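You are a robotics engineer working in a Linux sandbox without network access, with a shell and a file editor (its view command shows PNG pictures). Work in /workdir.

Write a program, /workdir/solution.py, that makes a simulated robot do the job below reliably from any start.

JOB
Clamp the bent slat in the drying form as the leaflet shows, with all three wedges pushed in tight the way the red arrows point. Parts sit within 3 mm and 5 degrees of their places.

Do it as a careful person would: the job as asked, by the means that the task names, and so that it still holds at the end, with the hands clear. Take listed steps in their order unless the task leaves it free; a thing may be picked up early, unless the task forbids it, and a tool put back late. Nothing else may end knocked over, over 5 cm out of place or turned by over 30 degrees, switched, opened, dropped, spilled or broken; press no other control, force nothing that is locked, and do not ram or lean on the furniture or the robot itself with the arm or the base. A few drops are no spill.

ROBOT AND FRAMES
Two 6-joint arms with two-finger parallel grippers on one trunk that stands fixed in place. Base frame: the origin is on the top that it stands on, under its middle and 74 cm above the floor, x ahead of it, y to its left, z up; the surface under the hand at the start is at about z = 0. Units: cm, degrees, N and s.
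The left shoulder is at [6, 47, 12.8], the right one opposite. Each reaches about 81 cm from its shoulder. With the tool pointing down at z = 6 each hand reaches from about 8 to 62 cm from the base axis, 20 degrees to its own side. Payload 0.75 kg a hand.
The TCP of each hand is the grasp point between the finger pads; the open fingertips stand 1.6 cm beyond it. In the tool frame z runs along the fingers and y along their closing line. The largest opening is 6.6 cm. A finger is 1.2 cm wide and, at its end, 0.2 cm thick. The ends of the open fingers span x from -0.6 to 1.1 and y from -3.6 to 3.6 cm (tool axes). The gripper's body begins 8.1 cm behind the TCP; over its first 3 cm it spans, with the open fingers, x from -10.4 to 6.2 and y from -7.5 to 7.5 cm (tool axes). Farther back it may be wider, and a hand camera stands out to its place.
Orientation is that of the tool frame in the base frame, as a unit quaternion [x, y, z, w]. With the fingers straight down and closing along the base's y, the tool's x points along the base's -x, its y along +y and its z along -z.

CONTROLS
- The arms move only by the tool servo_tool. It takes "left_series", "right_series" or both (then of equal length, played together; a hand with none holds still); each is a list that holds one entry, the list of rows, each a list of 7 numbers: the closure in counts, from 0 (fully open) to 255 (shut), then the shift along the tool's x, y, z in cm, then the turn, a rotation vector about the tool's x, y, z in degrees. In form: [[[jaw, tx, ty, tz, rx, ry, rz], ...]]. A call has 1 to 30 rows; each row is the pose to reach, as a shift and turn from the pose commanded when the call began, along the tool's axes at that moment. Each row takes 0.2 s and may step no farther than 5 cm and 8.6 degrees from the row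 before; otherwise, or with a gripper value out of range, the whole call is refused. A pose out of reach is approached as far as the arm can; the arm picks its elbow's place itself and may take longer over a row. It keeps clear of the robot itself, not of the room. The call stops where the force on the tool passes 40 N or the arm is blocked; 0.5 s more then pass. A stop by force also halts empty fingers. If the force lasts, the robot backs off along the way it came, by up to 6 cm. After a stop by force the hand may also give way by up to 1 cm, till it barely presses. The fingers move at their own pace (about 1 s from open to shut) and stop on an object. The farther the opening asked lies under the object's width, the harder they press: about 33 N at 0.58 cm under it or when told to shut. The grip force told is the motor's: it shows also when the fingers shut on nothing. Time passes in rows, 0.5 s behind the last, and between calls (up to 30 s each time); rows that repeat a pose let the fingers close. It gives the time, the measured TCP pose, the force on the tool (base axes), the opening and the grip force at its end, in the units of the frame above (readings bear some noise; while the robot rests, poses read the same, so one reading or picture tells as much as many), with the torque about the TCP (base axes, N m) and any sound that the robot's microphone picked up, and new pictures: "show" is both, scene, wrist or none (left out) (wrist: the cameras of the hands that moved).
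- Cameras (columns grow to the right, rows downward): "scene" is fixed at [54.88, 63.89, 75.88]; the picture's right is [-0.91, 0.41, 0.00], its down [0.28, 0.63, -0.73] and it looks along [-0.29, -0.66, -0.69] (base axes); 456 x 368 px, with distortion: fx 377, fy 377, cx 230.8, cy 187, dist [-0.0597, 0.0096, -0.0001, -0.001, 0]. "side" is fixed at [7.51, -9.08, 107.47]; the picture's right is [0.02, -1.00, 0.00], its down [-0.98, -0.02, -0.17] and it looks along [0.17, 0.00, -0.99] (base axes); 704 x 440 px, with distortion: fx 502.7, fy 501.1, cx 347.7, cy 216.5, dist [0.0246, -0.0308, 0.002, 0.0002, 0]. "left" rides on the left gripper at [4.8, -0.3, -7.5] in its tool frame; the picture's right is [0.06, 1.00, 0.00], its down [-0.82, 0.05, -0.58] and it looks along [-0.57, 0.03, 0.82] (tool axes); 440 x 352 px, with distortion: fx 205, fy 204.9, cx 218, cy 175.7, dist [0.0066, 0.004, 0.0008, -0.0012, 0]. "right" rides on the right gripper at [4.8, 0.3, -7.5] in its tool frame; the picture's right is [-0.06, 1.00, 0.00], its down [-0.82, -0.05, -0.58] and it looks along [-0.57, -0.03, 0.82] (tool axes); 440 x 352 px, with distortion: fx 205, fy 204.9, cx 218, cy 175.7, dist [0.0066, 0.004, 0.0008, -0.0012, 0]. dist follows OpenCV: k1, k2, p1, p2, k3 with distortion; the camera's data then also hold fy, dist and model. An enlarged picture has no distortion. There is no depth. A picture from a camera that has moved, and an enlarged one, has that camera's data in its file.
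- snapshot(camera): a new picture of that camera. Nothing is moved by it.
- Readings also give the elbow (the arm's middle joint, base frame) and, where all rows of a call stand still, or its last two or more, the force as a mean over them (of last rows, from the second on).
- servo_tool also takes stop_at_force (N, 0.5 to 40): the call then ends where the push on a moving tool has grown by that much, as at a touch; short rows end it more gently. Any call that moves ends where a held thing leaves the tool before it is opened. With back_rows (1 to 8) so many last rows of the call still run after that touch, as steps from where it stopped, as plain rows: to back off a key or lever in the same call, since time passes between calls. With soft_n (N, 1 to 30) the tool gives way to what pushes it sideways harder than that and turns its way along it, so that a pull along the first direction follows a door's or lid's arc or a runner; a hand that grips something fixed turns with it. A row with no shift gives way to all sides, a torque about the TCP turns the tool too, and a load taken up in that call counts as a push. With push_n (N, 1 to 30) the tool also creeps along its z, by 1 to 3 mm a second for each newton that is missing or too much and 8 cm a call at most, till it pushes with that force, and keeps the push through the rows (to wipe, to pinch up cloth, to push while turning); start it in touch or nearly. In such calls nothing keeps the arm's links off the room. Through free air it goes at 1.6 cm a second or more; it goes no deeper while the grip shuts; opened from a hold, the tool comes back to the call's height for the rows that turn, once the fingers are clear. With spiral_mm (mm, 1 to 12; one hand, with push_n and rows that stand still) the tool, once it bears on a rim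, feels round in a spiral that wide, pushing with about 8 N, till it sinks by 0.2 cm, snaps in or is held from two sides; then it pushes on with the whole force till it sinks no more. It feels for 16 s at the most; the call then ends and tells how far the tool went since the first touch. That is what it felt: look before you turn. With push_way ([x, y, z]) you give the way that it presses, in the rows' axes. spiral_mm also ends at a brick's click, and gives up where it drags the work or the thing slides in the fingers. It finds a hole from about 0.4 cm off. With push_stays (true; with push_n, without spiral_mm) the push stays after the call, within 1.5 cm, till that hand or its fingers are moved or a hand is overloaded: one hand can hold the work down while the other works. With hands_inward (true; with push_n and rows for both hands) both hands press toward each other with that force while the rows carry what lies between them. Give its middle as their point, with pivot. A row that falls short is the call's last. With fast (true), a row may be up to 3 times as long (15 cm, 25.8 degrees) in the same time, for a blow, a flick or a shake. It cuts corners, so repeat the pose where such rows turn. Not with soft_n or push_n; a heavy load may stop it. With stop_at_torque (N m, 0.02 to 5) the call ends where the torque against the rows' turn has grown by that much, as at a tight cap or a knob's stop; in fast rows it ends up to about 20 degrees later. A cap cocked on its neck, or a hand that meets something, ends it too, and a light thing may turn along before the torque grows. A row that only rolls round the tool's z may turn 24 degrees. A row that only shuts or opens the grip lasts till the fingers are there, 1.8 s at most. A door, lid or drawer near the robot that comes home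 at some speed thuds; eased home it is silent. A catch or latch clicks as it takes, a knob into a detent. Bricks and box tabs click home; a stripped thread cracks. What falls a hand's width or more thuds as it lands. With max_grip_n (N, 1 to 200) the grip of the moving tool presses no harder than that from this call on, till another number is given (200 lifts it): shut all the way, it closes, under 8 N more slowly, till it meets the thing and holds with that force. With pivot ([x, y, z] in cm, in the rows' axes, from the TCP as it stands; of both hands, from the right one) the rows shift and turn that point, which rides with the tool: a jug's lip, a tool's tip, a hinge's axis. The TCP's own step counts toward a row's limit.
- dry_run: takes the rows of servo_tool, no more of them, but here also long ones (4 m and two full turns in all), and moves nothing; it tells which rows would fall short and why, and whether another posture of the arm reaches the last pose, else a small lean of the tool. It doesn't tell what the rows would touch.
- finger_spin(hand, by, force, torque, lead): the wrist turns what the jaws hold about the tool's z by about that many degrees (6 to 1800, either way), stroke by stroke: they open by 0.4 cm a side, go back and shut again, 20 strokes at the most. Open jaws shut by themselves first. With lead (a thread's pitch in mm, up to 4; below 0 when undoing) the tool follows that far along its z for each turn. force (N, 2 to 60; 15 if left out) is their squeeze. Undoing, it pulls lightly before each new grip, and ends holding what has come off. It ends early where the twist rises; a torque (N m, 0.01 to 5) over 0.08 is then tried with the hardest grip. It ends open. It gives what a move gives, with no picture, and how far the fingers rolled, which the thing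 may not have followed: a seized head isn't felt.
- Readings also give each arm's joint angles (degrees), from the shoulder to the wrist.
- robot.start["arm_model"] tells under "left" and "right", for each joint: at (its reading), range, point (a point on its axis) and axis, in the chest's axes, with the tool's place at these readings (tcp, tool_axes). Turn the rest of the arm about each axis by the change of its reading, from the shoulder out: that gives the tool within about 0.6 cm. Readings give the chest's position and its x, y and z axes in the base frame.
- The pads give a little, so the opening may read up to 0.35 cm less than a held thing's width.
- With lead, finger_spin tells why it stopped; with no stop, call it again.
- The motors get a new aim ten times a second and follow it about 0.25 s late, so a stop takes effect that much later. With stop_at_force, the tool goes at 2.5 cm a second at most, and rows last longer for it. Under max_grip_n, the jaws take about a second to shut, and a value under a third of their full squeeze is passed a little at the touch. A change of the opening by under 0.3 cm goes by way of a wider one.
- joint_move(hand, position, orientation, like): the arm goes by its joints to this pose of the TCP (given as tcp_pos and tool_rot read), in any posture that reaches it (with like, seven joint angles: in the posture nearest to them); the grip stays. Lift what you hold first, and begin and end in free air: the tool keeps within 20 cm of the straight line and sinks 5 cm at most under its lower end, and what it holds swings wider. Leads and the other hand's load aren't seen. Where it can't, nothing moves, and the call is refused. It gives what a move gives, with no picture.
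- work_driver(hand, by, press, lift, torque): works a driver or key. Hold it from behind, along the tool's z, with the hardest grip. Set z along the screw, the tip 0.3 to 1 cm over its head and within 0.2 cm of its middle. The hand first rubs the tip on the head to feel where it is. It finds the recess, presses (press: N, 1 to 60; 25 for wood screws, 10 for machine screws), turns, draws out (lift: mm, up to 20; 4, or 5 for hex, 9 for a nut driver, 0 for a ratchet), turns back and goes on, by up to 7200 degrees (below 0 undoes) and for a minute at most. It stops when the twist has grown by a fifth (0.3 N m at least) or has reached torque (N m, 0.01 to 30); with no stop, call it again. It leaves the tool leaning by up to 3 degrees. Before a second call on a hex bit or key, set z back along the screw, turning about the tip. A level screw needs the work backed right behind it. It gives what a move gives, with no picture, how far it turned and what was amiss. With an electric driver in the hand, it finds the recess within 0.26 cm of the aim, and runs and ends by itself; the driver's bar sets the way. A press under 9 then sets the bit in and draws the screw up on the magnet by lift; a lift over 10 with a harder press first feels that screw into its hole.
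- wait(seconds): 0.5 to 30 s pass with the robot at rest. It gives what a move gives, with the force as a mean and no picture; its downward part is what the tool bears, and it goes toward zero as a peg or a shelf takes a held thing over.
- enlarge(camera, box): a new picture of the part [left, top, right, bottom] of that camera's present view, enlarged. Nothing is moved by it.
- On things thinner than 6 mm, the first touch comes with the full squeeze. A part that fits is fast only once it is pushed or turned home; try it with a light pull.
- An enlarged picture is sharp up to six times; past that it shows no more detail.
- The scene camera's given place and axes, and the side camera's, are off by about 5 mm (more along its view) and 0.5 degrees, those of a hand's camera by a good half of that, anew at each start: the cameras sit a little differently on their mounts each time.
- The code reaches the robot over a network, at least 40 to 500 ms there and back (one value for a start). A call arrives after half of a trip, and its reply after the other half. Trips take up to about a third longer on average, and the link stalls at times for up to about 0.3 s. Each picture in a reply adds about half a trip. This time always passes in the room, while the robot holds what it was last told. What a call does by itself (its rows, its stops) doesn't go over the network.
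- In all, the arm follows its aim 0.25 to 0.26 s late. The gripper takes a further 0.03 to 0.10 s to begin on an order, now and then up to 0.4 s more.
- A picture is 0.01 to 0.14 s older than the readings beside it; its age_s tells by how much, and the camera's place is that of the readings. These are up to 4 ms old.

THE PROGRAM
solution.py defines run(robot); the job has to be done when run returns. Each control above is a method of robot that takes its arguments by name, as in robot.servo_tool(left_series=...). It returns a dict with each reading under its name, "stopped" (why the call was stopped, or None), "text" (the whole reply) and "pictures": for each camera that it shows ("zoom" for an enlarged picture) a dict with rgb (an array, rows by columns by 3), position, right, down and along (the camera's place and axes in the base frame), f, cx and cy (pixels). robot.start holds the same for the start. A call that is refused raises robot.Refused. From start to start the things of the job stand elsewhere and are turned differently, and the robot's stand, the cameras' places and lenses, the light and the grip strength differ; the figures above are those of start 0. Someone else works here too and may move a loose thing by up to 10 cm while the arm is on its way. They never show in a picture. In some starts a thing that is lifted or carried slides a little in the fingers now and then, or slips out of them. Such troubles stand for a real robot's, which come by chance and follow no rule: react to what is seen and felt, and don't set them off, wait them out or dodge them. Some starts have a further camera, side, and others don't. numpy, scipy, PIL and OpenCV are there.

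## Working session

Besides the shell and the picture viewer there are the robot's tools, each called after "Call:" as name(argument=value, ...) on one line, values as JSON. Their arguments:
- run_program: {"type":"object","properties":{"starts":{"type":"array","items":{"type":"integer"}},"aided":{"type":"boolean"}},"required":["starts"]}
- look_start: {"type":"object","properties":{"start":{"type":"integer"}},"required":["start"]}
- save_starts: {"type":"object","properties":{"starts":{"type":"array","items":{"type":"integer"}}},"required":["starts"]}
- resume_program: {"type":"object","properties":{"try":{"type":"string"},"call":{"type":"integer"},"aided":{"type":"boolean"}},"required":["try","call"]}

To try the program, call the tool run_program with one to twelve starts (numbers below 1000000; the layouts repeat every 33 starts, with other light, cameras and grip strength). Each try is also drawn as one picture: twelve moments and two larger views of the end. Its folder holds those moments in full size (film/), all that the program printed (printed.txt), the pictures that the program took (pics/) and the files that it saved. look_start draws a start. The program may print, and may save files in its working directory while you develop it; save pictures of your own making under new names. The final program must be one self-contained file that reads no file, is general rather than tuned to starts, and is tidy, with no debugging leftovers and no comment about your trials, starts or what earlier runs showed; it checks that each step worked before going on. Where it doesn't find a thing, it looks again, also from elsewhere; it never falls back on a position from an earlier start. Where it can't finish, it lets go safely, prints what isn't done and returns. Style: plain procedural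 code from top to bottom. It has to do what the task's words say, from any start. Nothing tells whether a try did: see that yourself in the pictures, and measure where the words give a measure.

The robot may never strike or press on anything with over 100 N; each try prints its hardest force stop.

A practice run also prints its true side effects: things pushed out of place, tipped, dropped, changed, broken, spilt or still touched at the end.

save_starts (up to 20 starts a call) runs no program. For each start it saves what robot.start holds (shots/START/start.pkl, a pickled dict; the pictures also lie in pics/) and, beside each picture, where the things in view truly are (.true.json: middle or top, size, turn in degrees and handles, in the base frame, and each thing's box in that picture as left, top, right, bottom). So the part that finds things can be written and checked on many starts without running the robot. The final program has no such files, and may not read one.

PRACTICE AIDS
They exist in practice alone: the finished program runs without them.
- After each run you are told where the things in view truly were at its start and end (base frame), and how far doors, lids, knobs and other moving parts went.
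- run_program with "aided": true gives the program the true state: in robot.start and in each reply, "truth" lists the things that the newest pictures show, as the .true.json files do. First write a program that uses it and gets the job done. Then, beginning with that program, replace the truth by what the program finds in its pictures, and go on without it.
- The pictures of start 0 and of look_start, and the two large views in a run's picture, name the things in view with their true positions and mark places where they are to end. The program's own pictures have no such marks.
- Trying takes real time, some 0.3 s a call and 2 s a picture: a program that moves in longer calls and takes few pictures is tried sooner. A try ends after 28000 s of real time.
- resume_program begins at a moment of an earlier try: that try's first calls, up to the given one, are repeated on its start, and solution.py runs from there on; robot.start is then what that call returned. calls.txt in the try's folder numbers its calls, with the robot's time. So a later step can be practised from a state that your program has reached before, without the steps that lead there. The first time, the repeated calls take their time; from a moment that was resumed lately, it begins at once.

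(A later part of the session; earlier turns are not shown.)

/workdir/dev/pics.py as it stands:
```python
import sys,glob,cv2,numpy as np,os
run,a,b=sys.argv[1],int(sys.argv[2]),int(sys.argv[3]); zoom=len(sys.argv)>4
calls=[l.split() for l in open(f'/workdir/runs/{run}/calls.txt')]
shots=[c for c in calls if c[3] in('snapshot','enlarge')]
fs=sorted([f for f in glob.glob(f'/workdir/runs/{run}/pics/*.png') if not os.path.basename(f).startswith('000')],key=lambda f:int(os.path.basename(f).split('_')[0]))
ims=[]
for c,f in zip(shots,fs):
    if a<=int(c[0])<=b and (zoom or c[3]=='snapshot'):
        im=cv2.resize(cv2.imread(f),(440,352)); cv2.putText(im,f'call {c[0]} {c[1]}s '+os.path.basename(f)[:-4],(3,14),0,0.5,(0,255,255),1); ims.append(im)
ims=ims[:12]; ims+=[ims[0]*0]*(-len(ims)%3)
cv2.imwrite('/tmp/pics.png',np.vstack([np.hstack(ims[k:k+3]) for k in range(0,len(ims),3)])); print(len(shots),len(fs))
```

```bash
cd /workdir; for s in 146 155; do awk '$4=="joint_move"{printf "%s@%s ", $1,$2}' runs/072_start$s/calls.txt; echo; awk '$4=="snapshot" && $2>90 && $2<260{printf "%s@%s ", $1,$2}' runs/072_start$s/calls.txt; echo; done; awk '$4=="joint_move"{printf "%s@%s ", $1,$2}' runs/072_start152/calls.txt; python3 dev/pics.py 072_start146 58 110; cp /tmp/pics.png /tmp/p146.png;  python3 dev/pics.py 072_start155 58 110; cp /tmp/pics.png /tmp/p155.png
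```

```text
1@0.9 3@3.6 85@164.3 152@274.8 600@930.0 620@958.9 
47@95.6 50@99.5 60@115.6 72@137.4 75@142.3 78@147.2 83@161.5 87@167.2 90@174.8 93@183.1 96@187.1 109@202.5 121@222.5 124@226.4 
1@0.8 3@5.2 84@141.5 153@237.7 657@863.5 
60@102.2 72@121.7 75@125.5 78@129.6 82@139.3 86@143.4 89@150.3 92@157.6 95@160.8 110@174.9 121@191.8 124@194.9 150@231.4 155@241.3 158@244.4 
1@0.9 3@4.7 327@537.1 331@548.5 697@1075.1 717@1097.8 146 146
158 158
```

View /tmp/p146.png

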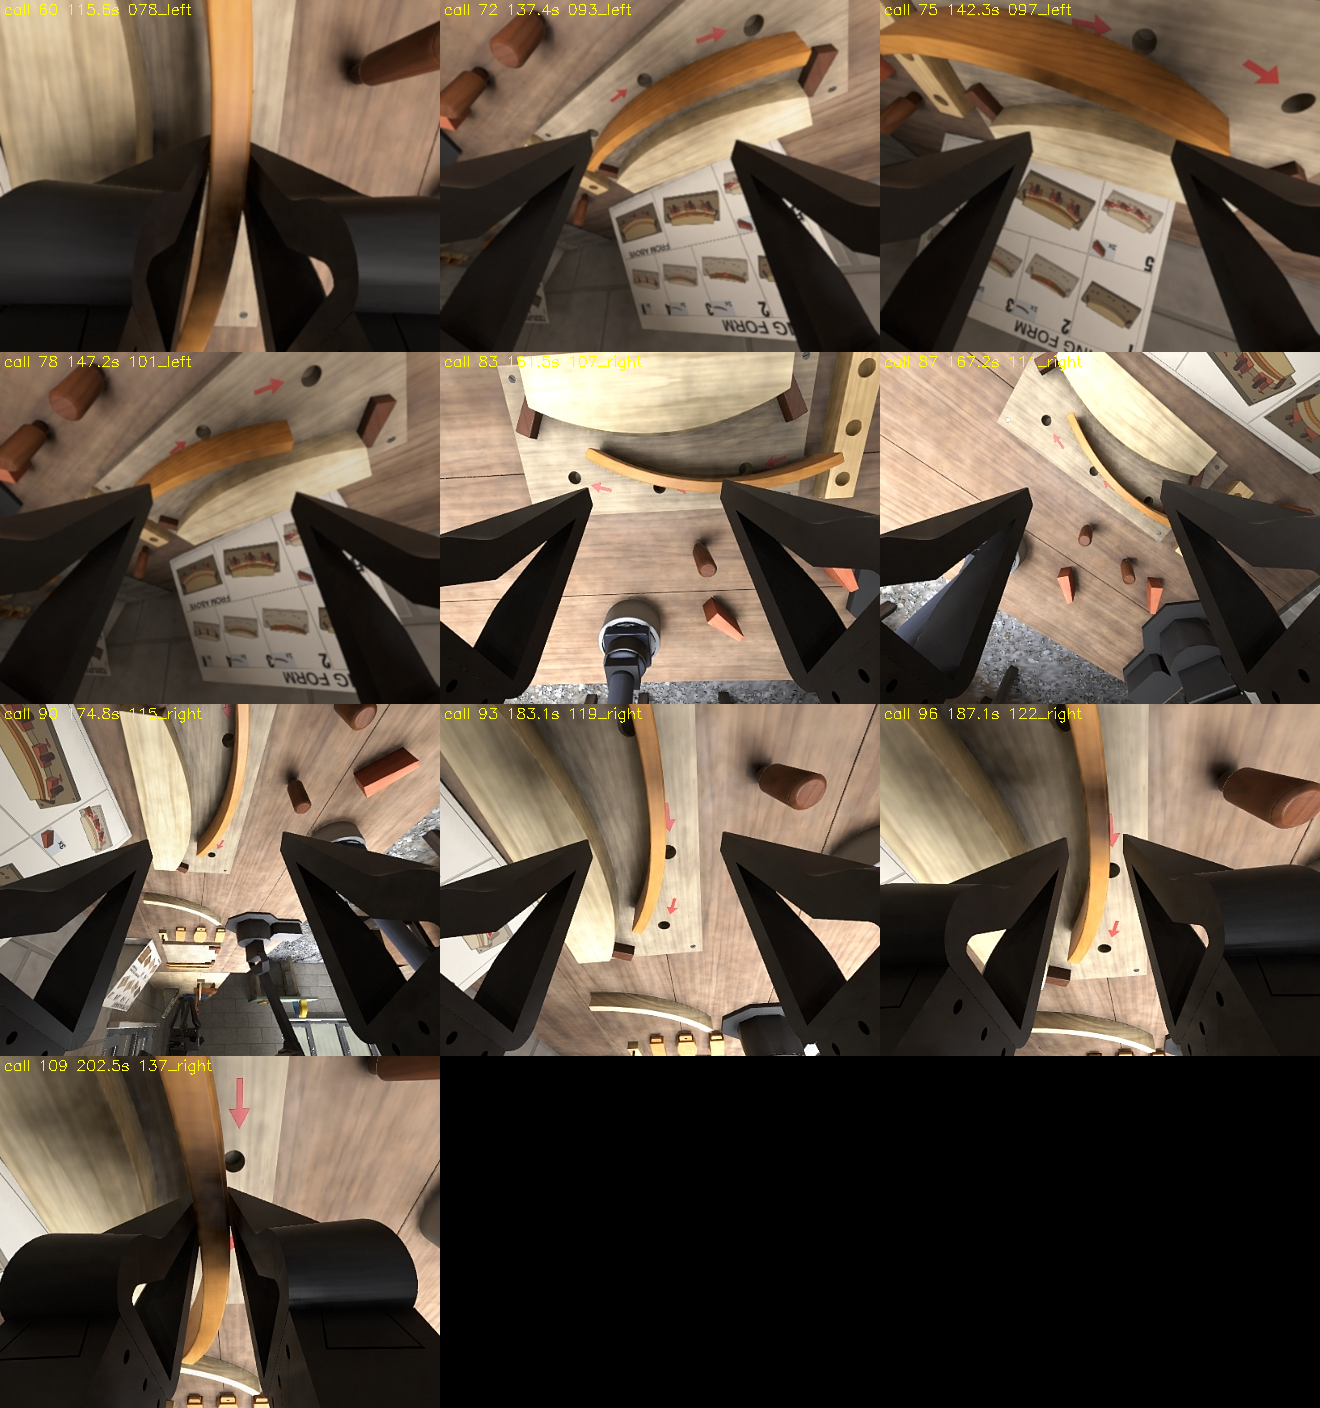

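View /tmp/p155.png

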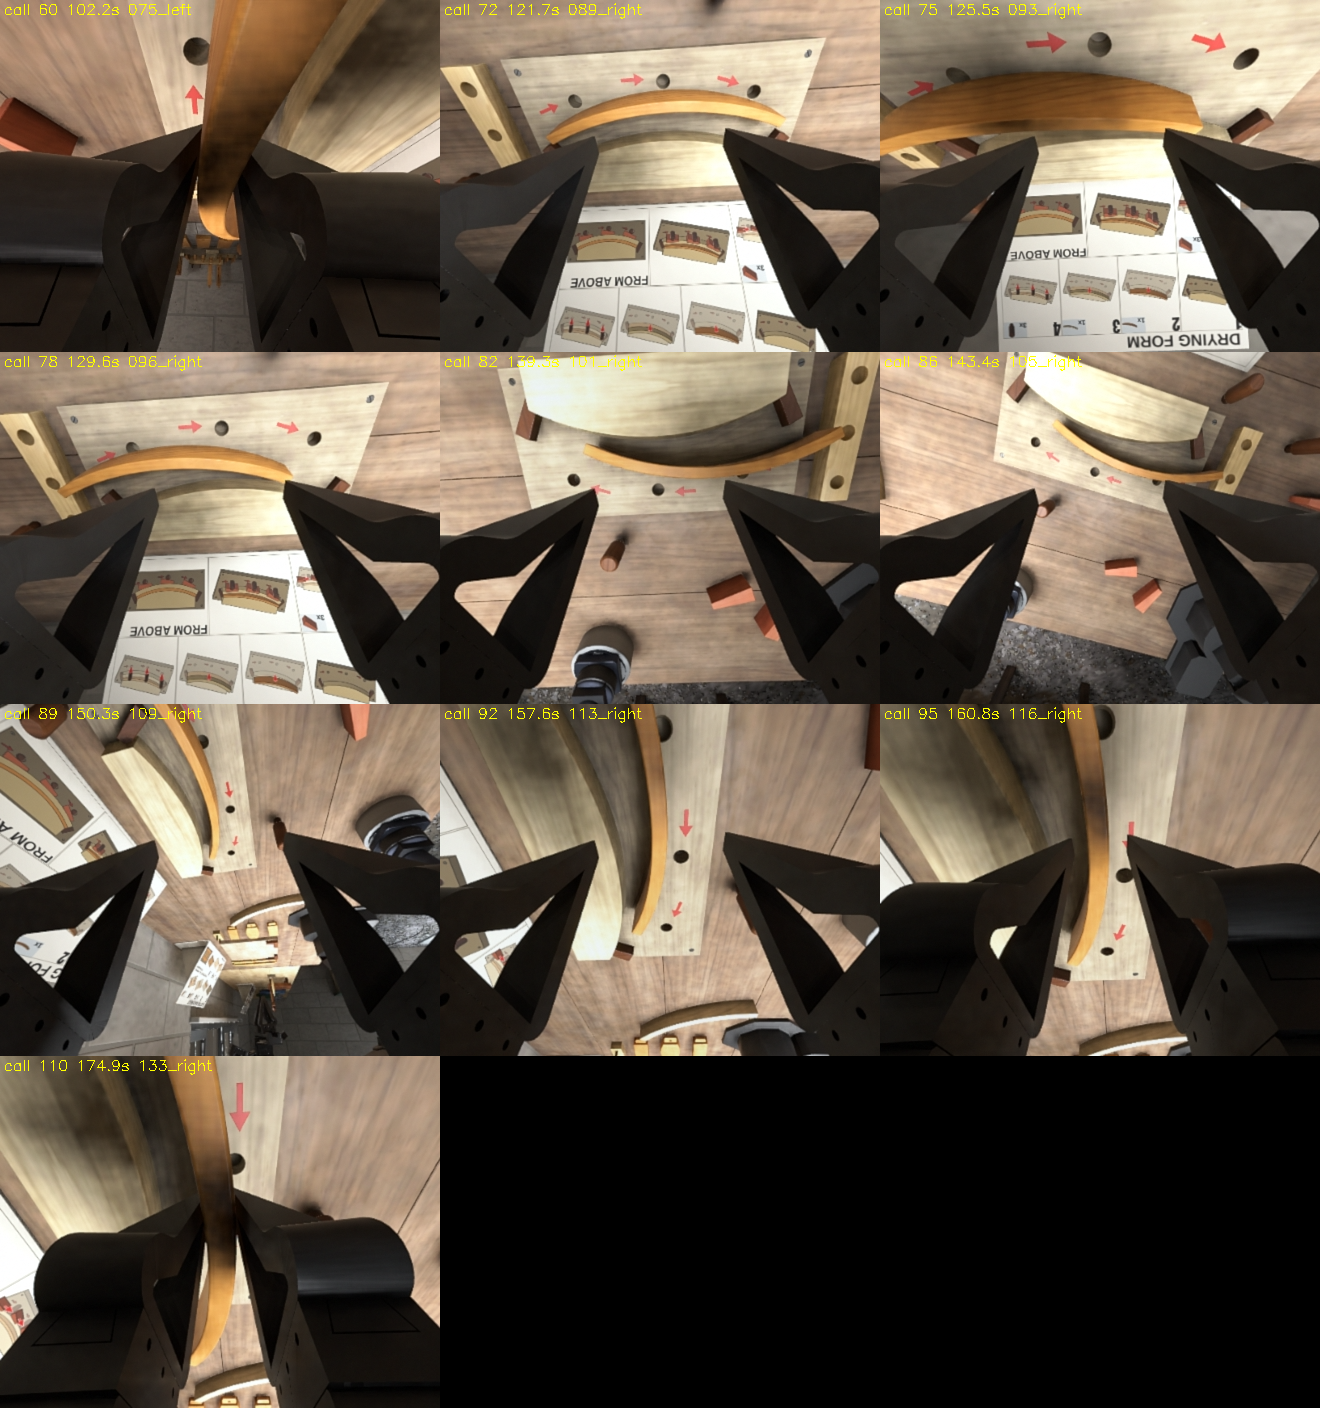

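View /workdir/runs/072_start152/film.png

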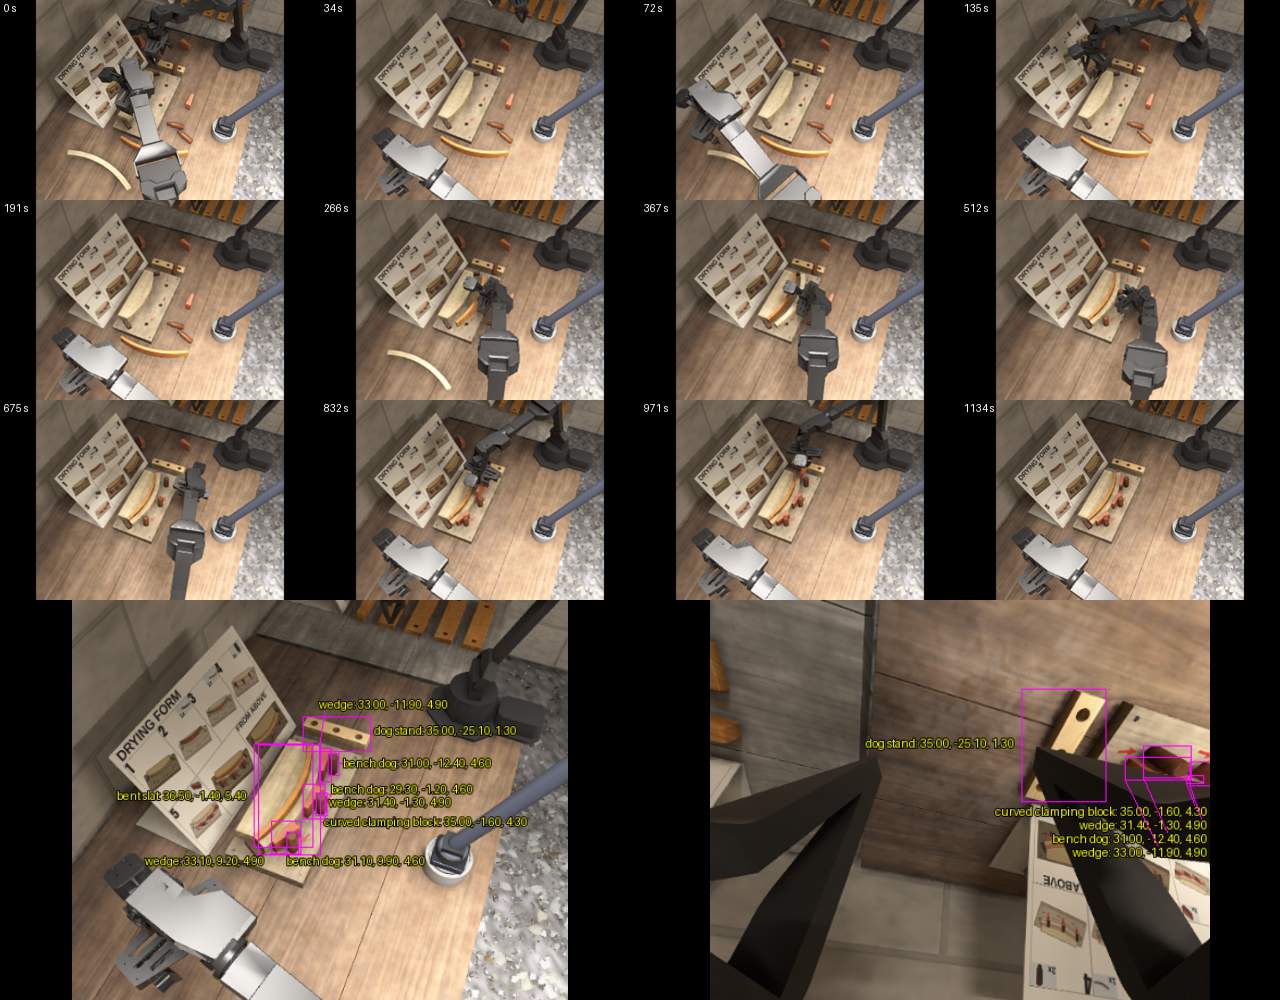

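Call:
run_program(starts=[157,158,159,160,161,162,163,164,165,166,167,168])

```text
start 157: the program ran to its end; ended at 969 s after 676 calls; force stops 0; side effects: none; picture: runs/073_start157/film.png
truly, at the start (base frame, cm): bent slat middle [29.7, 23.6, 2.6], turned -1.0 degrees; curved clamping block middle [37.6, 41.8, 1.5], turned -8.0 degrees; bench dog middle [30.5, -29.7, 3.8], turned 87.0 degrees; wedge middle [13.3, -12.8, 2.1], turned 177.0 degrees; bench dog middle [13.9, -27.8, 3.8], turned 135.0 degrees; wedge middle [35.2, -35.9, 2.1], turned 73.0 degrees; bench dog middle [47.9, -0.6, 3.8], turned 173.0 degrees; wedge middle [56.1, -27.4, 2.1], turned -145.0 degrees; dog stand middle [35.0, -25.0, 1.3], turned -90.0 degrees; leaflet middle [62.5, 8.5, 13.3], turned -90.0 degrees
truly, at the end (base frame, cm): bent slat middle [36.5, -1.4, 5.4], turned -90.0 degrees; curved clamping block middle [35.0, -1.4, 4.3], turned -90.0 degrees; bench dog middle [31.1, 9.9, 4.6], turned -7.0 degrees; wedge middle [31.4, -1.3, 4.9], turned -96.0 degrees; bench dog middle [29.3, -1.2, 4.6], turned 170.0 degrees; wedge middle [33.1, 9.2, 4.9], turned -113.0 degrees; bench dog middle [31.0, -12.5, 4.6], turned 123.0 degrees; wedge middle [33.0, -11.9, 4.9], turned -78.0 degrees; dog stand middle [35.0, -25.0, 1.3], turned -90.0 degrees; wide splat middle [31.2, 64.7, 1.0], turned -1.0 degrees; narrow slat middle [22.5, 64.7, 1.0], turned 2.0 degrees; narrow slat middle [39.7, 64.7, 1.0], turned -3.0 degrees; round peg middle [47.0, 64.0, 2.3], turned -90.0 degrees; peg stand middle [47.0, 66.5, 0.9], turned -90.0 degrees
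trouble: the fingers don't get behind the block
trouble: the block isn't seen at its place
the slat is clamped

start 158: the program ran to its end; ended at 874 s after 626 calls; force stops 0; side effects: none; picture: runs/073_start158/film.png
truly, at the start (base frame, cm): bent slat middle [35.3, 16.6, 2.6], turned -179.0 degrees; curved clamping block middle [44.5, 29.0, 1.5], turned -175.0 degrees; bench dog middle [22.0, -23.5, 3.8], turned 50.0 degrees; wedge middle [45.3, -38.6, 2.1], turned -164.0 degrees; bench dog middle [47.2, -30.4, 3.8], turned 24.0 degrees; wedge middle [13.1, -33.8, 2.1], turned 41.0 degrees; bench dog middle [22.8, -45.8, 3.8], turned -166.0 degrees; wedge middle [19.3, -11.3, 2.1], turned -5.0 degrees; round peg middle [47.0, 59.0, 2.3], turned -90.0 degrees; narrow slat middle [39.7, 59.7, 1.0], turned -3.0 degrees; wide splat middle [31.2, 59.7, 1.0], turned -1.0 degrees; peg stand middle [47.0, 61.5, 0.9], turned -90.0 degrees; round peg middle [47.0, 64.0, 2.3], turned -90.0 degrees; narrow slat middle [22.5, 59.7, 1.0], turned 2.0 degrees; dog stand middle [35.0, -30.0, 1.3], turned -90.0 degrees
truly, at the end (base frame, cm): bent slat middle [36.5, -6.5, 5.4], turned -90.0 degrees; curved clamping block middle [35.0, -6.6, 4.3], turned -90.0 degrees; bench dog middle [31.0, -17.4, 4.6], turned -133.0 degrees; wedge middle [31.4, -6.3, 4.9], turned -95.0 degrees; bench dog middle [31.1, 4.9, 4.6], turned -13.0 degrees; wedge middle [33.0, -16.8, 4.9], turned -78.0 degrees; bench dog middle [29.3, -6.2, 4.6], turned 109.0 degrees; wedge middle [33.1, 4.2, 4.9], turned -114.0 degrees; dog stand middle [35.0, -30.0, 1.3], turned -90.0 degrees; wide splat middle [31.2, 59.7, 1.0], turned -1.0 degrees; narrow slat middle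 [22.5, 59.7, 1.0], turned 2.0 degrees; narrow slat middle [39.7, 59.7, 1.0], turned -3.0 degrees; round peg middle [47.0, 59.0, 2.3], turned -90.0 degrees; peg stand middle [47.0, 61.5, 0.9], turned -90.0 degrees; round peg middle [47.0, 64.0, 2.3], turned -90.0 degrees
the slat is clamped

start 159: the program ran to its end; ended at 855 s after 630 calls; force stops 0; side effects: none; picture: runs/073_start159/film.png
truly, at the start (base frame, cm): bent slat middle [19.4, 23.4, 2.6], turned 172.0 degrees; curved clamping block middle [34.8, 36.5, 1.5], turned 19.0 degrees; bench dog middle [4.6, -26.4, 1.2], turned -101.0 degrees; wedge middle [51.7, -31.4, 2.1], turned 174.0 degrees; bench dog middle [37.2, -28.3, 3.8], turned 2.0 degrees; wedge middle [-0.9, -30.0, 2.1], turned 35.0 degrees; bench dog middle [34.2, -23.1, 3.8], turned -159.0 degrees; wedge middle [6.8, -17.6, 2.1], turned 82.0 degrees; round peg middle [37.0, 64.0, 2.3], turned -90.0 degrees; peg stand middle [37.0, 66.5, 0.9], turned -90.0 degrees; narrow slat middle [29.7, 64.7, 1.0], turned -3.0 degrees; round peg middle [37.0, 69.0, 2.3], turned -90.0 degrees; dog stand middle [18.4, -27.7, 1.3], turned -101.0 degrees; wide splat middle [21.2, 64.7, 1.0], turned -1.0 degrees; narrow slat middle [12.5, 64.7, 1.0], turned 2.0 degrees; leaflet middle [50.2, -3.6, 13.3], turned -90.0 degrees
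truly, at the end (base frame, cm): bent slat middle [26.5, -1.7, 5.4], turned -90.0 degrees; curved clamping block middle [25.0, -1.3, 4.3], turned -90.0 degrees; bench dog middle [20.9, -12.5, 4.6], turned 101.0 degrees; wedge middle [21.4, -1.3, 4.9], turned -96.0 degrees; bench dog middle [21.1, 10.0, 4.6], turned -32.0 degrees; wedge middle [23.1, 9.2, 4.9], turned -114.0 degrees; bench dog middle [19.3, -1.2, 4.6], turned 59.0 degrees; wedge middle [23.0, -11.9, 4.9], turned -78.0 degrees; dog stand middle [18.4, -27.7, 1.3], turned -101.0 degrees; narrow slat middle [29.7, 64.7, 1.0], turned -3.0 degrees; wide splat middle [21.2, 64.7, 1.0], turned -1.0 degrees; peg stand middle [37.0, 66.5, 0.9], turned -90.0 degrees; narrow slat middle [12.5, 64.7, 1.0], turned 2.0 degrees
the slat is clamped

start 160: the program ran to its end; ended at 1051 s after 724 calls; force stops 0; side effects: none; picture: runs/073_start160/film.png
truly, at the start (base frame, cm): bent slat middle [31.2, 21.7, 2.6], turned -174.0 degrees; curved clamping block middle [47.7, 32.1, 1.5], turned 179.0 degrees; bench dog middle [24.1, -17.8, 3.8], turned 34.0 degrees; wedge middle [30.1, -34.4, 2.1], turned 87.0 degrees; bench dog middle [49.7, -24.2, 3.8], turned 70.0 degrees; wedge middle [46.6, -11.7, 2.1], turned -117.0 degrees; bench dog middle [47.0, 5.1, 3.8], turned -40.0 degrees; wedge middle [46.6, -32.9, 2.1], turned 175.0 degrees; dog stand middle [35.0, -25.0, 1.3], turned -90.0 degrees; leaflet middle [61.6, 2.3, 13.3], turned -90.0 degrees
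truly, at the end (base frame, cm): bent slat middle [36.5, -1.4, 5.4], turned -90.0 degrees; curved clamping block middle [35.0, -1.5, 4.3], turned -90.0 degrees; bench dog middle [29.3, -1.2, 4.6], turned -55.0 degrees; wedge middle [31.4, -1.3, 4.9], turned -95.0 degrees; bench dog middle [31.0, -12.5, 4.6], turned 10.0 degrees; wedge middle [33.0, -11.9, 4.9], turned -78.0 degrees; bench dog middle [31.1, 9.9, 4.6], turned 11.0 degrees; wedge middle [33.1, 9.2, 4.9], turned -113.0 degrees; dog stand middle [35.0, -25.0, 1.3], turned -90.0 degrees; wide splat middle [31.2, 64.7, 1.0], turned -1.0 degrees; narrow slat middle [22.5, 64.7, 1.0], turned 2.0 degrees; narrow slat middle [39.7, 64.7, 1.0], turned -3.0 degrees; round peg middle [47.0, 64.0, 2.3], turned -90.0 degrees; peg stand middle [47.0, 66.5, 0.9], turned -90.0 degrees; round peg middle [47.0, 69.0, 2.3], turned -90.0 degrees
trouble: the wedge isn't in the fingers as it should be
trouble: the wedge isn't in the fingers as it should be
the slat is clamped

start 161: the program ran to its end; ended at 1100 s after 857 calls; force stops 0; side effects: none; picture: runs/073_start161/film.png
truly, at the start (base frame, cm): bent slat middle [30.0, 21.6, 2.6], turned -179.0 degrees; curved clamping block middle [34.2, 40.8, 1.5], turned 39.0 degrees; bench dog middle [45.8, -12.5, 3.8], turned 66.0 degrees; wedge middle [23.7, -45.9, 2.1], turned -23.0 degrees; bench dog middle [20.7, -2.6, 3.8], turned -102.0 degrees; wedge middle [52.9, -35.7, 2.1], turned -23.0 degrees; bench dog middle [16.7, -21.6, 3.8], turned 101.0 degrees; wedge middle [11.2, -2.1, 2.1], turned -6.0 degrees; dog stand middle [35.0, -25.0, 1.3], turned -90.0 degrees; leaflet middle [61.9, -0.7, 13.3], turned -89.0 degrees
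truly, at the end (base frame, cm): bent slat middle [36.5, -1.5, 5.4], turned -90.0 degrees; curved clamping block middle [35.0, -1.6, 4.3], turned -90.0 degrees; bench dog middle [31.0, -12.5, 4.6], turned 56.0 degrees; wedge middle [33.0, -11.9, 4.9], turned -78.0 degrees; bench dog middle [31.1, 10.0, 4.6], turned -32.0 degrees; wedge middle [31.4, -1.3, 4.9], turned -95.0 degrees; bench dog middle [29.3, -1.3, 4.6], turned 174.0 degrees; wedge middle [33.1, 9.2, 4.9], turned -113.0 degrees; dog stand middle [35.0, -25.0, 1.3], turned -90.0 degrees; wide splat middle [31.2, 64.7, 1.0], turned -1.0 degrees; narrow slat middle [22.5, 64.7, 1.0], turned 2.0 degrees; narrow slat middle [39.7, 64.7, 1.0], turned -3.0 degrees; peg stand middle [47.0, 66.5, 0.9], turned -90.0 degrees
trouble: the wedge comes to rest too high
trouble: the wedge comes to rest too high
trouble: the wedge comes to rest too high
the slat is clamped

start 162: the program ran to its end; ended at 1056 s after 679 calls; force stops 0; side effects: none; picture: runs/073_start162/film.png
truly, at the start (base frame, cm): bent slat middle [31.3, 23.5, 2.6], turned -168.0 degrees; curved clamping block middle [36.7, 41.1, 1.5], turned 29.0 degrees; bench dog middle [48.9, 4.5, 1.2], turned 88.0 degrees; wedge middle [16.2, -35.4, 2.1], turned 7.0 degrees; bench dog middle [17.8, -17.6, 3.8], turned -123.0 degrees; wedge middle [47.1, -11.3, 2.1], turned -68.0 degrees; bench dog middle [36.1, -22.3, 3.4], turned 57.0 degrees; wedge middle [46.9, -44.1, 2.1], turned 66.0 degrees; dog stand middle [35.0, -25.0, 1.3], turned -90.0 degrees; leaflet middle [62.6, -10.9, 13.3], turned -90.0 degrees
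truly, at the end (base frame, cm): bent slat middle [36.5, -1.6, 5.4], turned -90.0 degrees; curved clamping block middle [35.0, -1.5, 4.3], turned -90.0 degrees; bench dog middle [30.9, -12.4, 4.6], turned 11.0 degrees; wedge middle [31.4, -1.3, 4.9], turned -96.0 degrees; bench dog middle [29.3, -1.2, 4.6], turned 4.0 degrees; wedge middle [33.0, -11.8, 4.9], turned -78.0 degrees; bench dog middle [31.1, 9.9, 4.6], turned -146.0 degrees; wedge middle [33.1, 9.2, 4.9], turned -114.0 degrees; dog stand middle [35.0, -25.1, 1.3], turned -90.0 degrees; wide splat middle [31.2, 64.7, 1.0], turned -1.0 degrees; narrow slat middle [22.5, 64.7, 1.0], turned 2.0 degrees; narrow slat middle [39.7, 64.7, 1.0], turned -3.0 degrees; round peg middle [47.0, 64.0, 2.3], turned -90.0 degrees; peg stand middle [47.0, 66.5, 0.9], turned -90.0 degrees
the slat is clamped

start 163: the program ran to its end; ended at 795 s after 605 calls; force stops 0; side effects: none; picture: runs/073_start163/film.png
truly, at the start (base frame, cm): bent slat middle [34.9, 20.8, 2.6], turned -174.0 degrees; curved clamping block middle [28.2, 37.6, 1.5], turned -151.0 degrees; bench dog middle [37.6, -47.7, 3.8], turned -147.0 degrees; wedge middle [25.9, -34.9, 2.1], turned -129.0 degrees; bench dog middle [21.1, -7.0, 3.8], turned -103.0 degrees; wedge middle [47.6, -12.7, 2.1], turned -17.0 degrees; bench dog middle [44.2, -33.9, 3.8], turned -26.0 degrees; wedge middle [34.4, -35.1, 2.1], turned 105.0 degrees; dog stand middle [35.0, -25.0, 1.3], turned -90.0 degrees; leaflet middle [62.3, 1.0, 13.3], turned -90.0 degrees
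truly, at the end (base frame, cm): bent slat middle [36.5, -1.3, 5.4], turned -90.0 degrees; curved clamping block middle [35.0, -1.6, 4.3], turned -90.0 degrees; bench dog middle [31.0, -12.4, 4.6], turned 122.0 degrees; wedge middle [31.4, -1.3, 4.9], turned -96.0 degrees; bench dog middle [31.1, 10.0, 4.6], turned -33.0 degrees; wedge middle [33.0, -11.9, 4.9], turned -78.0 degrees; bench dog middle [29.3, -1.2, 4.6], turned -101.0 degrees; wedge middle [33.1, 9.2, 4.9], turned -114.0 degrees; dog stand middle [35.0, -25.0, 1.3], turned -90.0 degrees; wide splat middle [31.2, 64.7, 1.0], turned -1.0 degrees; narrow slat middle [39.7, 64.7, 1.0], turned -3.0 degrees; round peg middle [47.0, 64.0, 2.3], turned -90.0 degrees; peg stand middle [47.0, 66.5, 0.9], turned -90.0 degrees
the slat is clamped

start 164: the program ran to its end; ended at 1089 s after 617 calls; force stops 0; side effects: none; picture: runs/073_start164/film.png
truly, at the start (base frame, cm): bent slat middle [32.0, 22.9, 2.6], turned -168.0 degrees; curved clamping block middle [44.5, 39.2, 1.5], turned -1.0 degrees; bench dog middle [31.9, -32.0, 3.8], turned 120.0 degrees; wedge middle [58.8, -30.5, 2.1], turned 49.0 degrees; bench dog middle [12.5, -6.3, 3.8], turned -148.0 degrees; wedge middle [26.5, -39.4, 2.1], turned 123.0 degrees; bench dog middle [12.3, -14.4, 3.8], turned 163.0 degrees; wedge middle [36.5, -37.2, 2.1], turned 4.0 degrees; dog stand middle [35.0, -25.0, 1.3], turned -90.0 degrees; leaflet middle [62.4, -0.4, 13.3], turned -90.0 degrees
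truly, at the end (base frame, cm): bent slat middle [36.5, -1.5, 5.4], turned -90.0 degrees; curved clamping block middle [35.0, -1.4, 4.3], turned -90.0 degrees; bench dog middle [31.0, -12.4, 4.6], turned 2.0 degrees; wedge middle [33.0, -11.8, 4.9], turned -78.0 degrees; bench dog middle [31.1, 9.9, 4.6], turned -67.0 degrees; wedge middle [33.1, 9.2, 4.9], turned -114.0 degrees; bench dog middle [29.3, -1.2, 4.6], turned -78.0 degrees; wedge middle [31.4, -1.3, 4.9], turned -96.0 degrees; dog stand middle [35.0, -25.0, 1.3], turned -90.0 degrees; wide splat middle [31.2, 64.7, 1.0], turned -1.0 degrees; narrow slat middle [22.5, 64.7, 1.0], turned 2.0 degrees; narrow slat middle [39.7, 64.7, 1.0], turned -3.0 degrees; round peg middle [47.0, 64.0, 2.3], turned -90.0 degrees; peg stand middle [47.0, 66.5, 0.9], turned -90.0 degrees; round peg middle [47.0, 69.0, 2.3], turned -90.0 degrees
the slat is clamped

start 165: the program ran to its end; ended at 849 s after 623 calls; force stops 0; side effects: none; picture: runs/073_start165/film.png
truly, at the start (base frame, cm): bent slat middle [18.2, 4.5, 2.6], turned 92.0 degrees; curved clamping block middle [41.2, 29.2, 1.5], turned 21.0 degrees; bench dog middle [45.4, -16.2, 3.8], turned 171.0 degrees; wedge middle [18.1, -33.1, 2.1], turned -138.0 degrees; bench dog middle [28.2, -32.7, 3.8], turned 45.0 degrees; wedge middle [42.7, -34.1, 2.1], turned 153.0 degrees; bench dog middle [47.3, -11.7, 3.8], turned 113.0 degrees; wedge middle [47.4, 3.3, 2.1], turned -85.0 degrees; dog stand middle [35.0, -25.0, 1.3], turned -90.0 degrees; leaflet middle [61.4, -4.6, 13.3], turned -88.0 degrees
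truly, at the end (base frame, cm): bent slat middle [36.5, -1.5, 5.4], turned -90.0 degrees; curved clamping block middle [35.0, -1.6, 4.3], turned -90.0 degrees; bench dog middle [29.3, -1.2, 4.6], turned -132.0 degrees; wedge middle [31.4, -1.3, 4.9], turned -96.0 degrees; bench dog middle [31.1, 9.9, 4.6], turned 23.0 degrees; wedge middle [33.1, 9.2, 4.9], turned -114.0 degrees; bench dog middle [30.9, -12.4, 4.6], turned 79.0 degrees; wedge middle [33.0, -11.8, 4.9], turned -78.0 degrees; dog stand middle [35.0, -25.0, 1.3], turned -90.0 degrees; wide splat middle [31.2, 64.7, 1.0], turned -1.0 degrees; narrow slat middle [22.5, 64.7, 1.0], turned 2.0 degrees; narrow slat middle [39.7, 64.7, 1.0], turned -3.0 degrees; peg stand middle [47.0, 66.5, 0.9], turned -90.0 degrees
the slat is clamped

start 166: the program ran to its end; ended at 917 s after 630 calls; force stops 0; side effects: none; picture: runs/073_start166/film.png
truly, at the start (base frame, cm): bent slat middle [30.4, 16.4, 2.6], turned -162.0 degrees; curved clamping block middle [32.4, 33.7, 1.5], turned -8.0 degrees; bench dog middle [48.5, -20.8, 1.2], turned -89.0 degrees; wedge middle [21.7, -38.4, 2.1], turned -46.0 degrees; bench dog middle [47.6, -30.3, 3.8], turned -77.0 degrees; wedge middle [21.1, -22.0, 2.1], turned -100.0 degrees; bench dog middle [47.5, -13.0, 3.8], turned -175.0 degrees; wedge middle [41.4, -45.1, 2.1], turned -72.0 degrees; dog stand middle [35.0, -35.0, 1.3], turned -90.0 degrees; leaflet middle [62.2, -12.7, 13.3], turned -90.0 degrees
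truly, at the end (base frame, cm): bent slat middle [36.5, -11.5, 5.4], turned -90.0 degrees; curved clamping block middle [35.0, -11.6, 4.3], turned -90.0 degrees; bench dog middle [31.0, -22.5, 4.6], turned -32.0 degrees; wedge middle [33.0, -21.9, 4.9], turned -78.0 degrees; bench dog middle [31.1, -0.1, 4.6], turned -119.0 degrees; wedge middle [31.4, -11.3, 4.9], turned -95.0 degrees; bench dog middle [29.3, -11.2, 4.6], turned 140.0 degrees; wedge middle [33.1, -0.8, 4.9], turned -114.0 degrees; dog stand middle [35.0, -35.0, 1.3], turned -90.0 degrees; wide splat middle [31.2, 54.7, 1.0], turned -1.0 degrees; narrow slat middle [22.5, 54.7, 1.0], turned 2.0 degrees; narrow slat middle [39.7, 54.7, 1.0], turned -3.0 degrees
the slat is clamped

start 167: the program ran to its end; ended at 1170 s after 711 calls; force stops 0; side effects: none; picture: runs/073_start167/film.png
truly, at the start (base frame, cm): bent slat middle [39.9, 10.2, 2.6], turned 135.0 degrees; curved clamping block middle [31.2, 32.0, 1.5], turned 178.0 degrees; bench dog middle [10.2, -31.5, 3.8], turned 96.0 degrees; wedge middle [21.2, -56.9, 2.1], turned -83.0 degrees; bench dog middle [49.2, -9.9, 1.2], turned -89.0 degrees; wedge middle [17.6, -8.2, 2.1], turned -9.0 degrees; bench dog middle [21.4, -18.9, 3.8], turned -94.0 degrees; wedge middle [30.9, -53.9, 2.1], turned 167.0 degrees; dog stand middle [35.0, -35.0, 1.3], turned -90.0 degrees; leaflet middle [62.7, -11.5, 13.3], turned -90.0 degrees
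truly, at the end (base frame, cm): bent slat middle [36.5, -11.7, 5.4], turned -90.0 degrees; curved clamping block middle [35.0, -11.7, 4.3], turned -90.0 degrees; bench dog middle [29.3, -11.2, 4.6], turned -101.0 degrees; wedge middle [31.4, -11.3, 4.9], turned -95.0 degrees; bench dog middle [31.0, -22.4, 4.6], turned -6.0 degrees; wedge middle [33.1, -0.8, 4.9], turned -113.0 degrees; bench dog middle [31.1, -0.1, 4.6], turned -146.0 degrees; wedge middle [33.0, -21.8, 4.9], turned -77.0 degrees; dog stand middle [35.0, -35.0, 1.3], turned -90.0 degrees; wide splat middle [31.2, 54.7, 1.0], turned -1.0 degrees; narrow slat middle [22.5, 54.7, 1.0], turned 2.0 degrees; narrow slat middle [39.7, 54.7, 1.0], turned -3.0 degrees; round peg middle [47.0, 54.0, 2.3], turned -90.0 degrees; peg stand middle [47.0, 56.5, 0.9], turned -90.0 degrees; round peg middle [47.0, 59.0, 2.3], turned -90.0 degrees
trouble: the block isn't seen at its place
the slat is clamped

start 168: the program ran to its end; ended at 914 s after 657 calls; force stops 0; side effects: none; picture: runs/073_start168/film.png
truly, at the start (base frame, cm): bent slat middle [31.7, 23.7, 2.6], turned 173.0 degrees; curved clamping block middle [47.4, 42.5, 1.5], turned 28.0 degrees; bench dog middle [20.5, -20.8, 1.2], turned 106.0 degrees; wedge middle [22.0, -39.7, 2.1], turned -154.0 degrees; bench dog middle [8.1, -20.7, 3.8], turned -50.0 degrees; wedge middle [10.0, -6.6, 2.1], turned -133.0 degrees; bench dog middle [20.7, 6.5, 3.8], turned -157.0 degrees; wedge middle [31.2, -36.2, 2.1], turned -86.0 degrees; dog stand middle [35.0, -25.0, 1.3], turned -90.0 degrees; leaflet middle [56.3, -10.1, 13.3], turned -94.0 degrees
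truly, at the end (base frame, cm): bent slat middle [36.5, -1.6, 5.4], turned -90.0 degrees; curved clamping block middle [35.0, -1.6, 4.3], turned -90.0 degrees; bench dog middle [31.0, -12.4, 4.6], turned -133.0 degrees; wedge middle [33.0, -11.8, 4.9], turned -77.0 degrees; bench dog middle [29.3, -1.3, 4.6], turned 38.0 degrees; wedge middle [33.1, 9.2, 4.9], turned -113.0 degrees; bench dog middle [31.1, 9.9, 4.6], turned -64.0 degrees; wedge middle [31.4, -1.3, 4.9], turned -96.0 degrees; dog stand middle [35.0, -25.0, 1.3], turned -90.0 degrees; wide splat middle [31.2, 64.7, 1.0], turned -1.0 degrees; narrow slat middle [22.5, 64.7, 1.0], turned 2.0 degrees; narrow slat middle [39.7, 64.7, 1.0], turned -3.0 degrees; peg stand middle [47.0, 66.5, 0.9], turned -90.0 degrees
the slat is clamped
```

```bash
cd /workdir; for s in 157 160 161 167; do echo -n "$s jo: "; awk '$4=="joint_move"{printf "%s@%s ", $1,$2}' runs/073_start$s/calls.txt; echo; done; awk '$1>380 && $1<720{printf "%s:%s%s ", $1, $2, substr($4,1,2)} $1>380 && $1<720 && NR%16==0{print ""}' runs/073_start161/calls.txt
```

```text
157 jo: 1@0.9 3@5.4 145@240.2 156@260.0 229@377.9 630@911.3 650@933.4 
160 jo: 1@0.9 3@4.9 404@598.7 430@633.6 456@674.3 482@710.2 678@990.6 698@1013.6 
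161 jo: 1@0.8 3@4.7 337@466.0 412@557.9 534@711.7 672@881.4 680@894.2 811@1047.9 831@1067.7 
167 jo: 1@0.9 3@6.0 167@312.3 668@1109.5 
381:520.1se 382:521.0se 383:522.0se 384:522.9se 
385:523.9se 386:524.9se 387:525.8se 388:526.8se 389:527.7se 390:528.7se 391:529.7se 392:529.7sn 393:529.8en 394:531.0se 395:532.0se 396:532.9se 397:535.1se 398:540.7se 399:540.8sn 400:540.9en 
401:542.6se 402:544.2se 403:545.2se 404:546.2se 405:547.2se 406:548.1se 407:549.1se 408:551.1se 409:553.2se 410:555.4se 411:557.0se 412:557.9jo 413:561.4se 414:561.5sn 415:562.8se 416:568.4se 
417:568.4sn 418:570.0se 419:572.4se 420:572.4sn 421:573.8se 422:574.8se 423:574.8sn 424:576.3se 425:578.1se 426:578.1sn 427:578.3en 428:579.7se 429:581.9se 430:581.9sn 431:582.1en 432:583.5se 
433:585.1se 434:585.1sn 435:585.3en 436:588.0se 437:591.0se 438:591.1sn 439:591.2en 440:592.8se 441:594.2se 442:594.3sn 443:594.4en 444:595.4se 445:596.4se 446:597.4se 447:598.9se 448:600.5se 
449:606.1se 450:606.2sn 451:606.3en 452:608.5se 453:609.4se 454:610.2se 455:610.9se 456:611.9se 457:612.9se 458:613.9se 459:614.8se 460:615.8se 461:616.7se 462:617.7se 463:618.7se 464:618.7sn 
465:618.8en 466:620.2se 467:621.2se 468:622.1se 469:623.1se 470:625.1se 471:626.0se 472:627.0se 473:628.4se 474:630.3se 475:631.9se 476:636.1se 477:636.2sn 478:636.3en 479:637.7se 480:639.9se 
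481:639.9sn 482:640.1en 483:642.2se 484:647.1se 485:648.2se 486:649.2se 487:650.1se 488:651.1se 489:652.1se 490:652.8se 491:654.2se 492:655.6se 493:656.5se 494:657.5se 495:658.5se 496:659.4se 
497:660.4se 498:661.4se 499:662.3se 500:664.1se 501:666.3se 502:670.3se 503:670.4sn 504:670.5en 505:671.9se 506:674.1se 507:674.1sn 508:674.3en 509:676.5se 510:681.3se 511:682.2se 512:683.2se 
513:684.2se 514:685.1se 515:686.1se 516:687.3se 517:688.2se 518:689.2se 519:690.1se 520:691.1se 521:692.1se 522:693.0se 523:694.8se 524:696.8se 525:700.8se 526:700.9sn 527:701.0en 528:702.4se 
529:704.6se 530:704.7sn 531:704.8en 532:709.7se 533:710.9se 534:711.7jo 535:717.7se 536:717.8sn 537:717.9en 538:719.5se 539:720.9se 540:721.1sn 541:721.2en 542:722.0se 543:723.0se 544:724.0se 
545:725.0se 546:726.4se 547:728.0se 548:732.4se 549:732.4sn 550:732.5en 551:733.7se 552:734.9se 553:735.8se 554:736.8se 555:737.8se 556:738.7se 557:739.7se 558:740.6se 559:741.6se 560:742.6se 
561:743.5se 562:744.5se 563:746.5se 564:747.4se 565:748.4se 566:749.8se 567:751.9se 568:753.7se 569:757.5se 570:757.6sn 571:757.7en 572:759.1se 573:760.7se 574:760.7sn 575:760.9en 576:763.2se 
577:767.7se 578:768.6se 579:769.6se 580:770.6se 581:771.6se 582:772.5se 583:773.5se 584:774.9se 585:776.2se 586:777.2se 587:778.2se 588:779.1se 589:780.1se 590:781.0se 591:782.0se 592:783.8se 
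593:785.8se 594:790.6se 595:790.7sn 596:790.8en 597:792.2se 598:793.8se 599:793.9sn 600:794.0en 601:796.2se 602:800.6se 603:801.6se 604:802.5se 605:803.5se 606:804.5se 607:805.5se 608:806.7se 
609:807.7se 610:808.6se 611:809.6se 612:810.6se 613:811.5se 614:812.5se 615:814.2se 616:816.2se 617:821.0se 618:821.1sn 619:821.2en 620:822.6se 621:824.2se 622:824.2sn 623:824.4en 624:826.1se 
625:830.5se 626:830.5sn 627:830.6en 628:832.3se 629:833.7se 630:833.7sn 631:833.8en 632:834.7se 633:835.5se 634:836.4se 635:837.4se 636:838.3se 637:839.7se 638:841.3se 639:844.2se 640:844.3sn 
641:844.4en 642:846.7se 643:847.9se 644:848.6se 645:849.4se 646:850.1se 647:851.1se 648:852.1se 649:853.0se 650:854.0se 651:854.9se 652:855.9se 653:856.0sn 654:856.1en 655:857.2se 656:858.1se 
657:860.3se 658:863.7se 659:863.8sn 660:863.9en 661:866.0se 662:867.6se 663:868.5se 664:869.4se 665:870.4se 666:871.3se 667:872.3se 668:874.3se 669:876.5se 670:878.8se 671:880.6se 672:881.4jo 
673:882.8se 674:882.8sn 675:884.1se 676:888.6se 677:888.7sn 678:892.2se 679:893.4se 680:894.2jo 681:898.0se 682:898.0sn 683:899.4se 684:900.4se 685:900.5sn 686:901.9se 687:903.7se 688:903.7sn 
689:903.9en 690:905.2se 691:907.4se 692:907.5sn 693:907.6en 694:909.0se 695:910.6se 696:910.7sn 697:910.8en 698:912.1se 699:914.5se 700:914.6sn 701:914.7en 702:916.1se 703:918.3se 704:918.3sn 
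705:918.5en 706:919.9se 707:921.4se 708:921.5sn 709:921.6en 710:923.0se 711:924.6se 712:924.7sn 713:924.8en 714:929.6se 715:930.7se 716:933.1se 717:933.2sn 718:933.3en 719:935.0se 
```

```bash
cd /workdir && cat > /tmp/sel.py <<'EOF'
import sys,glob,cv2,numpy as np,os
run=sys.argv[1]; want=[int(a) for a in sys.argv[3:]]
calls=[l.split() for l in open(f'/workdir/runs/{run}/calls.txt')]
shots=[c for c in calls if c[3] in('snapshot','enlarge')]
fs=sorted([f for f in glob.glob(f'/workdir/runs/{run}/pics/*.png') if not os.path.basename(f).startswith('000')],key=lambda f:int(os.path.basename(f).split('_')[0]))
ims=[]
for c,f in zip(shots,fs):
    if int(c[0]) in want:
        im=cv2.resize(cv2.imread(f),(440,352)); cv2.putText(im,f'call {c[0]} {c[1]}s '+os.path.basename(f)[:-4],(3,14),0,0.5,(0,255,255),1); ims.append(im)
ims+=[ims[0]*0]*(-len(ims)%3)
cv2.imwrite(sys.argv[2],np.vstack([np.hstack(ims[k:k+3]) for k in range(0,len(ims),3)]))
EOF
awk '$1>340 && $1<400 && $4=="snapshot"{printf "%s@%s ", $1,$2}' runs/073_start161/calls.txt; python3 /tmp/sel.py 073_start161 /tmp/a.png 392 450 464 549 640 653 $(awk '$1>365 && $1<385 && $4=="snapshot"{printf "%s ", $1}' runs/073_start161/calls.txt) $(awk '$1>745 && $1<790 && $4=="snapshot"{printf "%s ", $1}' runs/073_start161/calls.txt | cut -d' ' -f1-4)
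```

```text
342@476.6 345@480.5 348@482.9 351@486.2 355@490.0 359@493.3 363@499.3 367@502.5 375@514.6 392@529.7 399@540.8 
```

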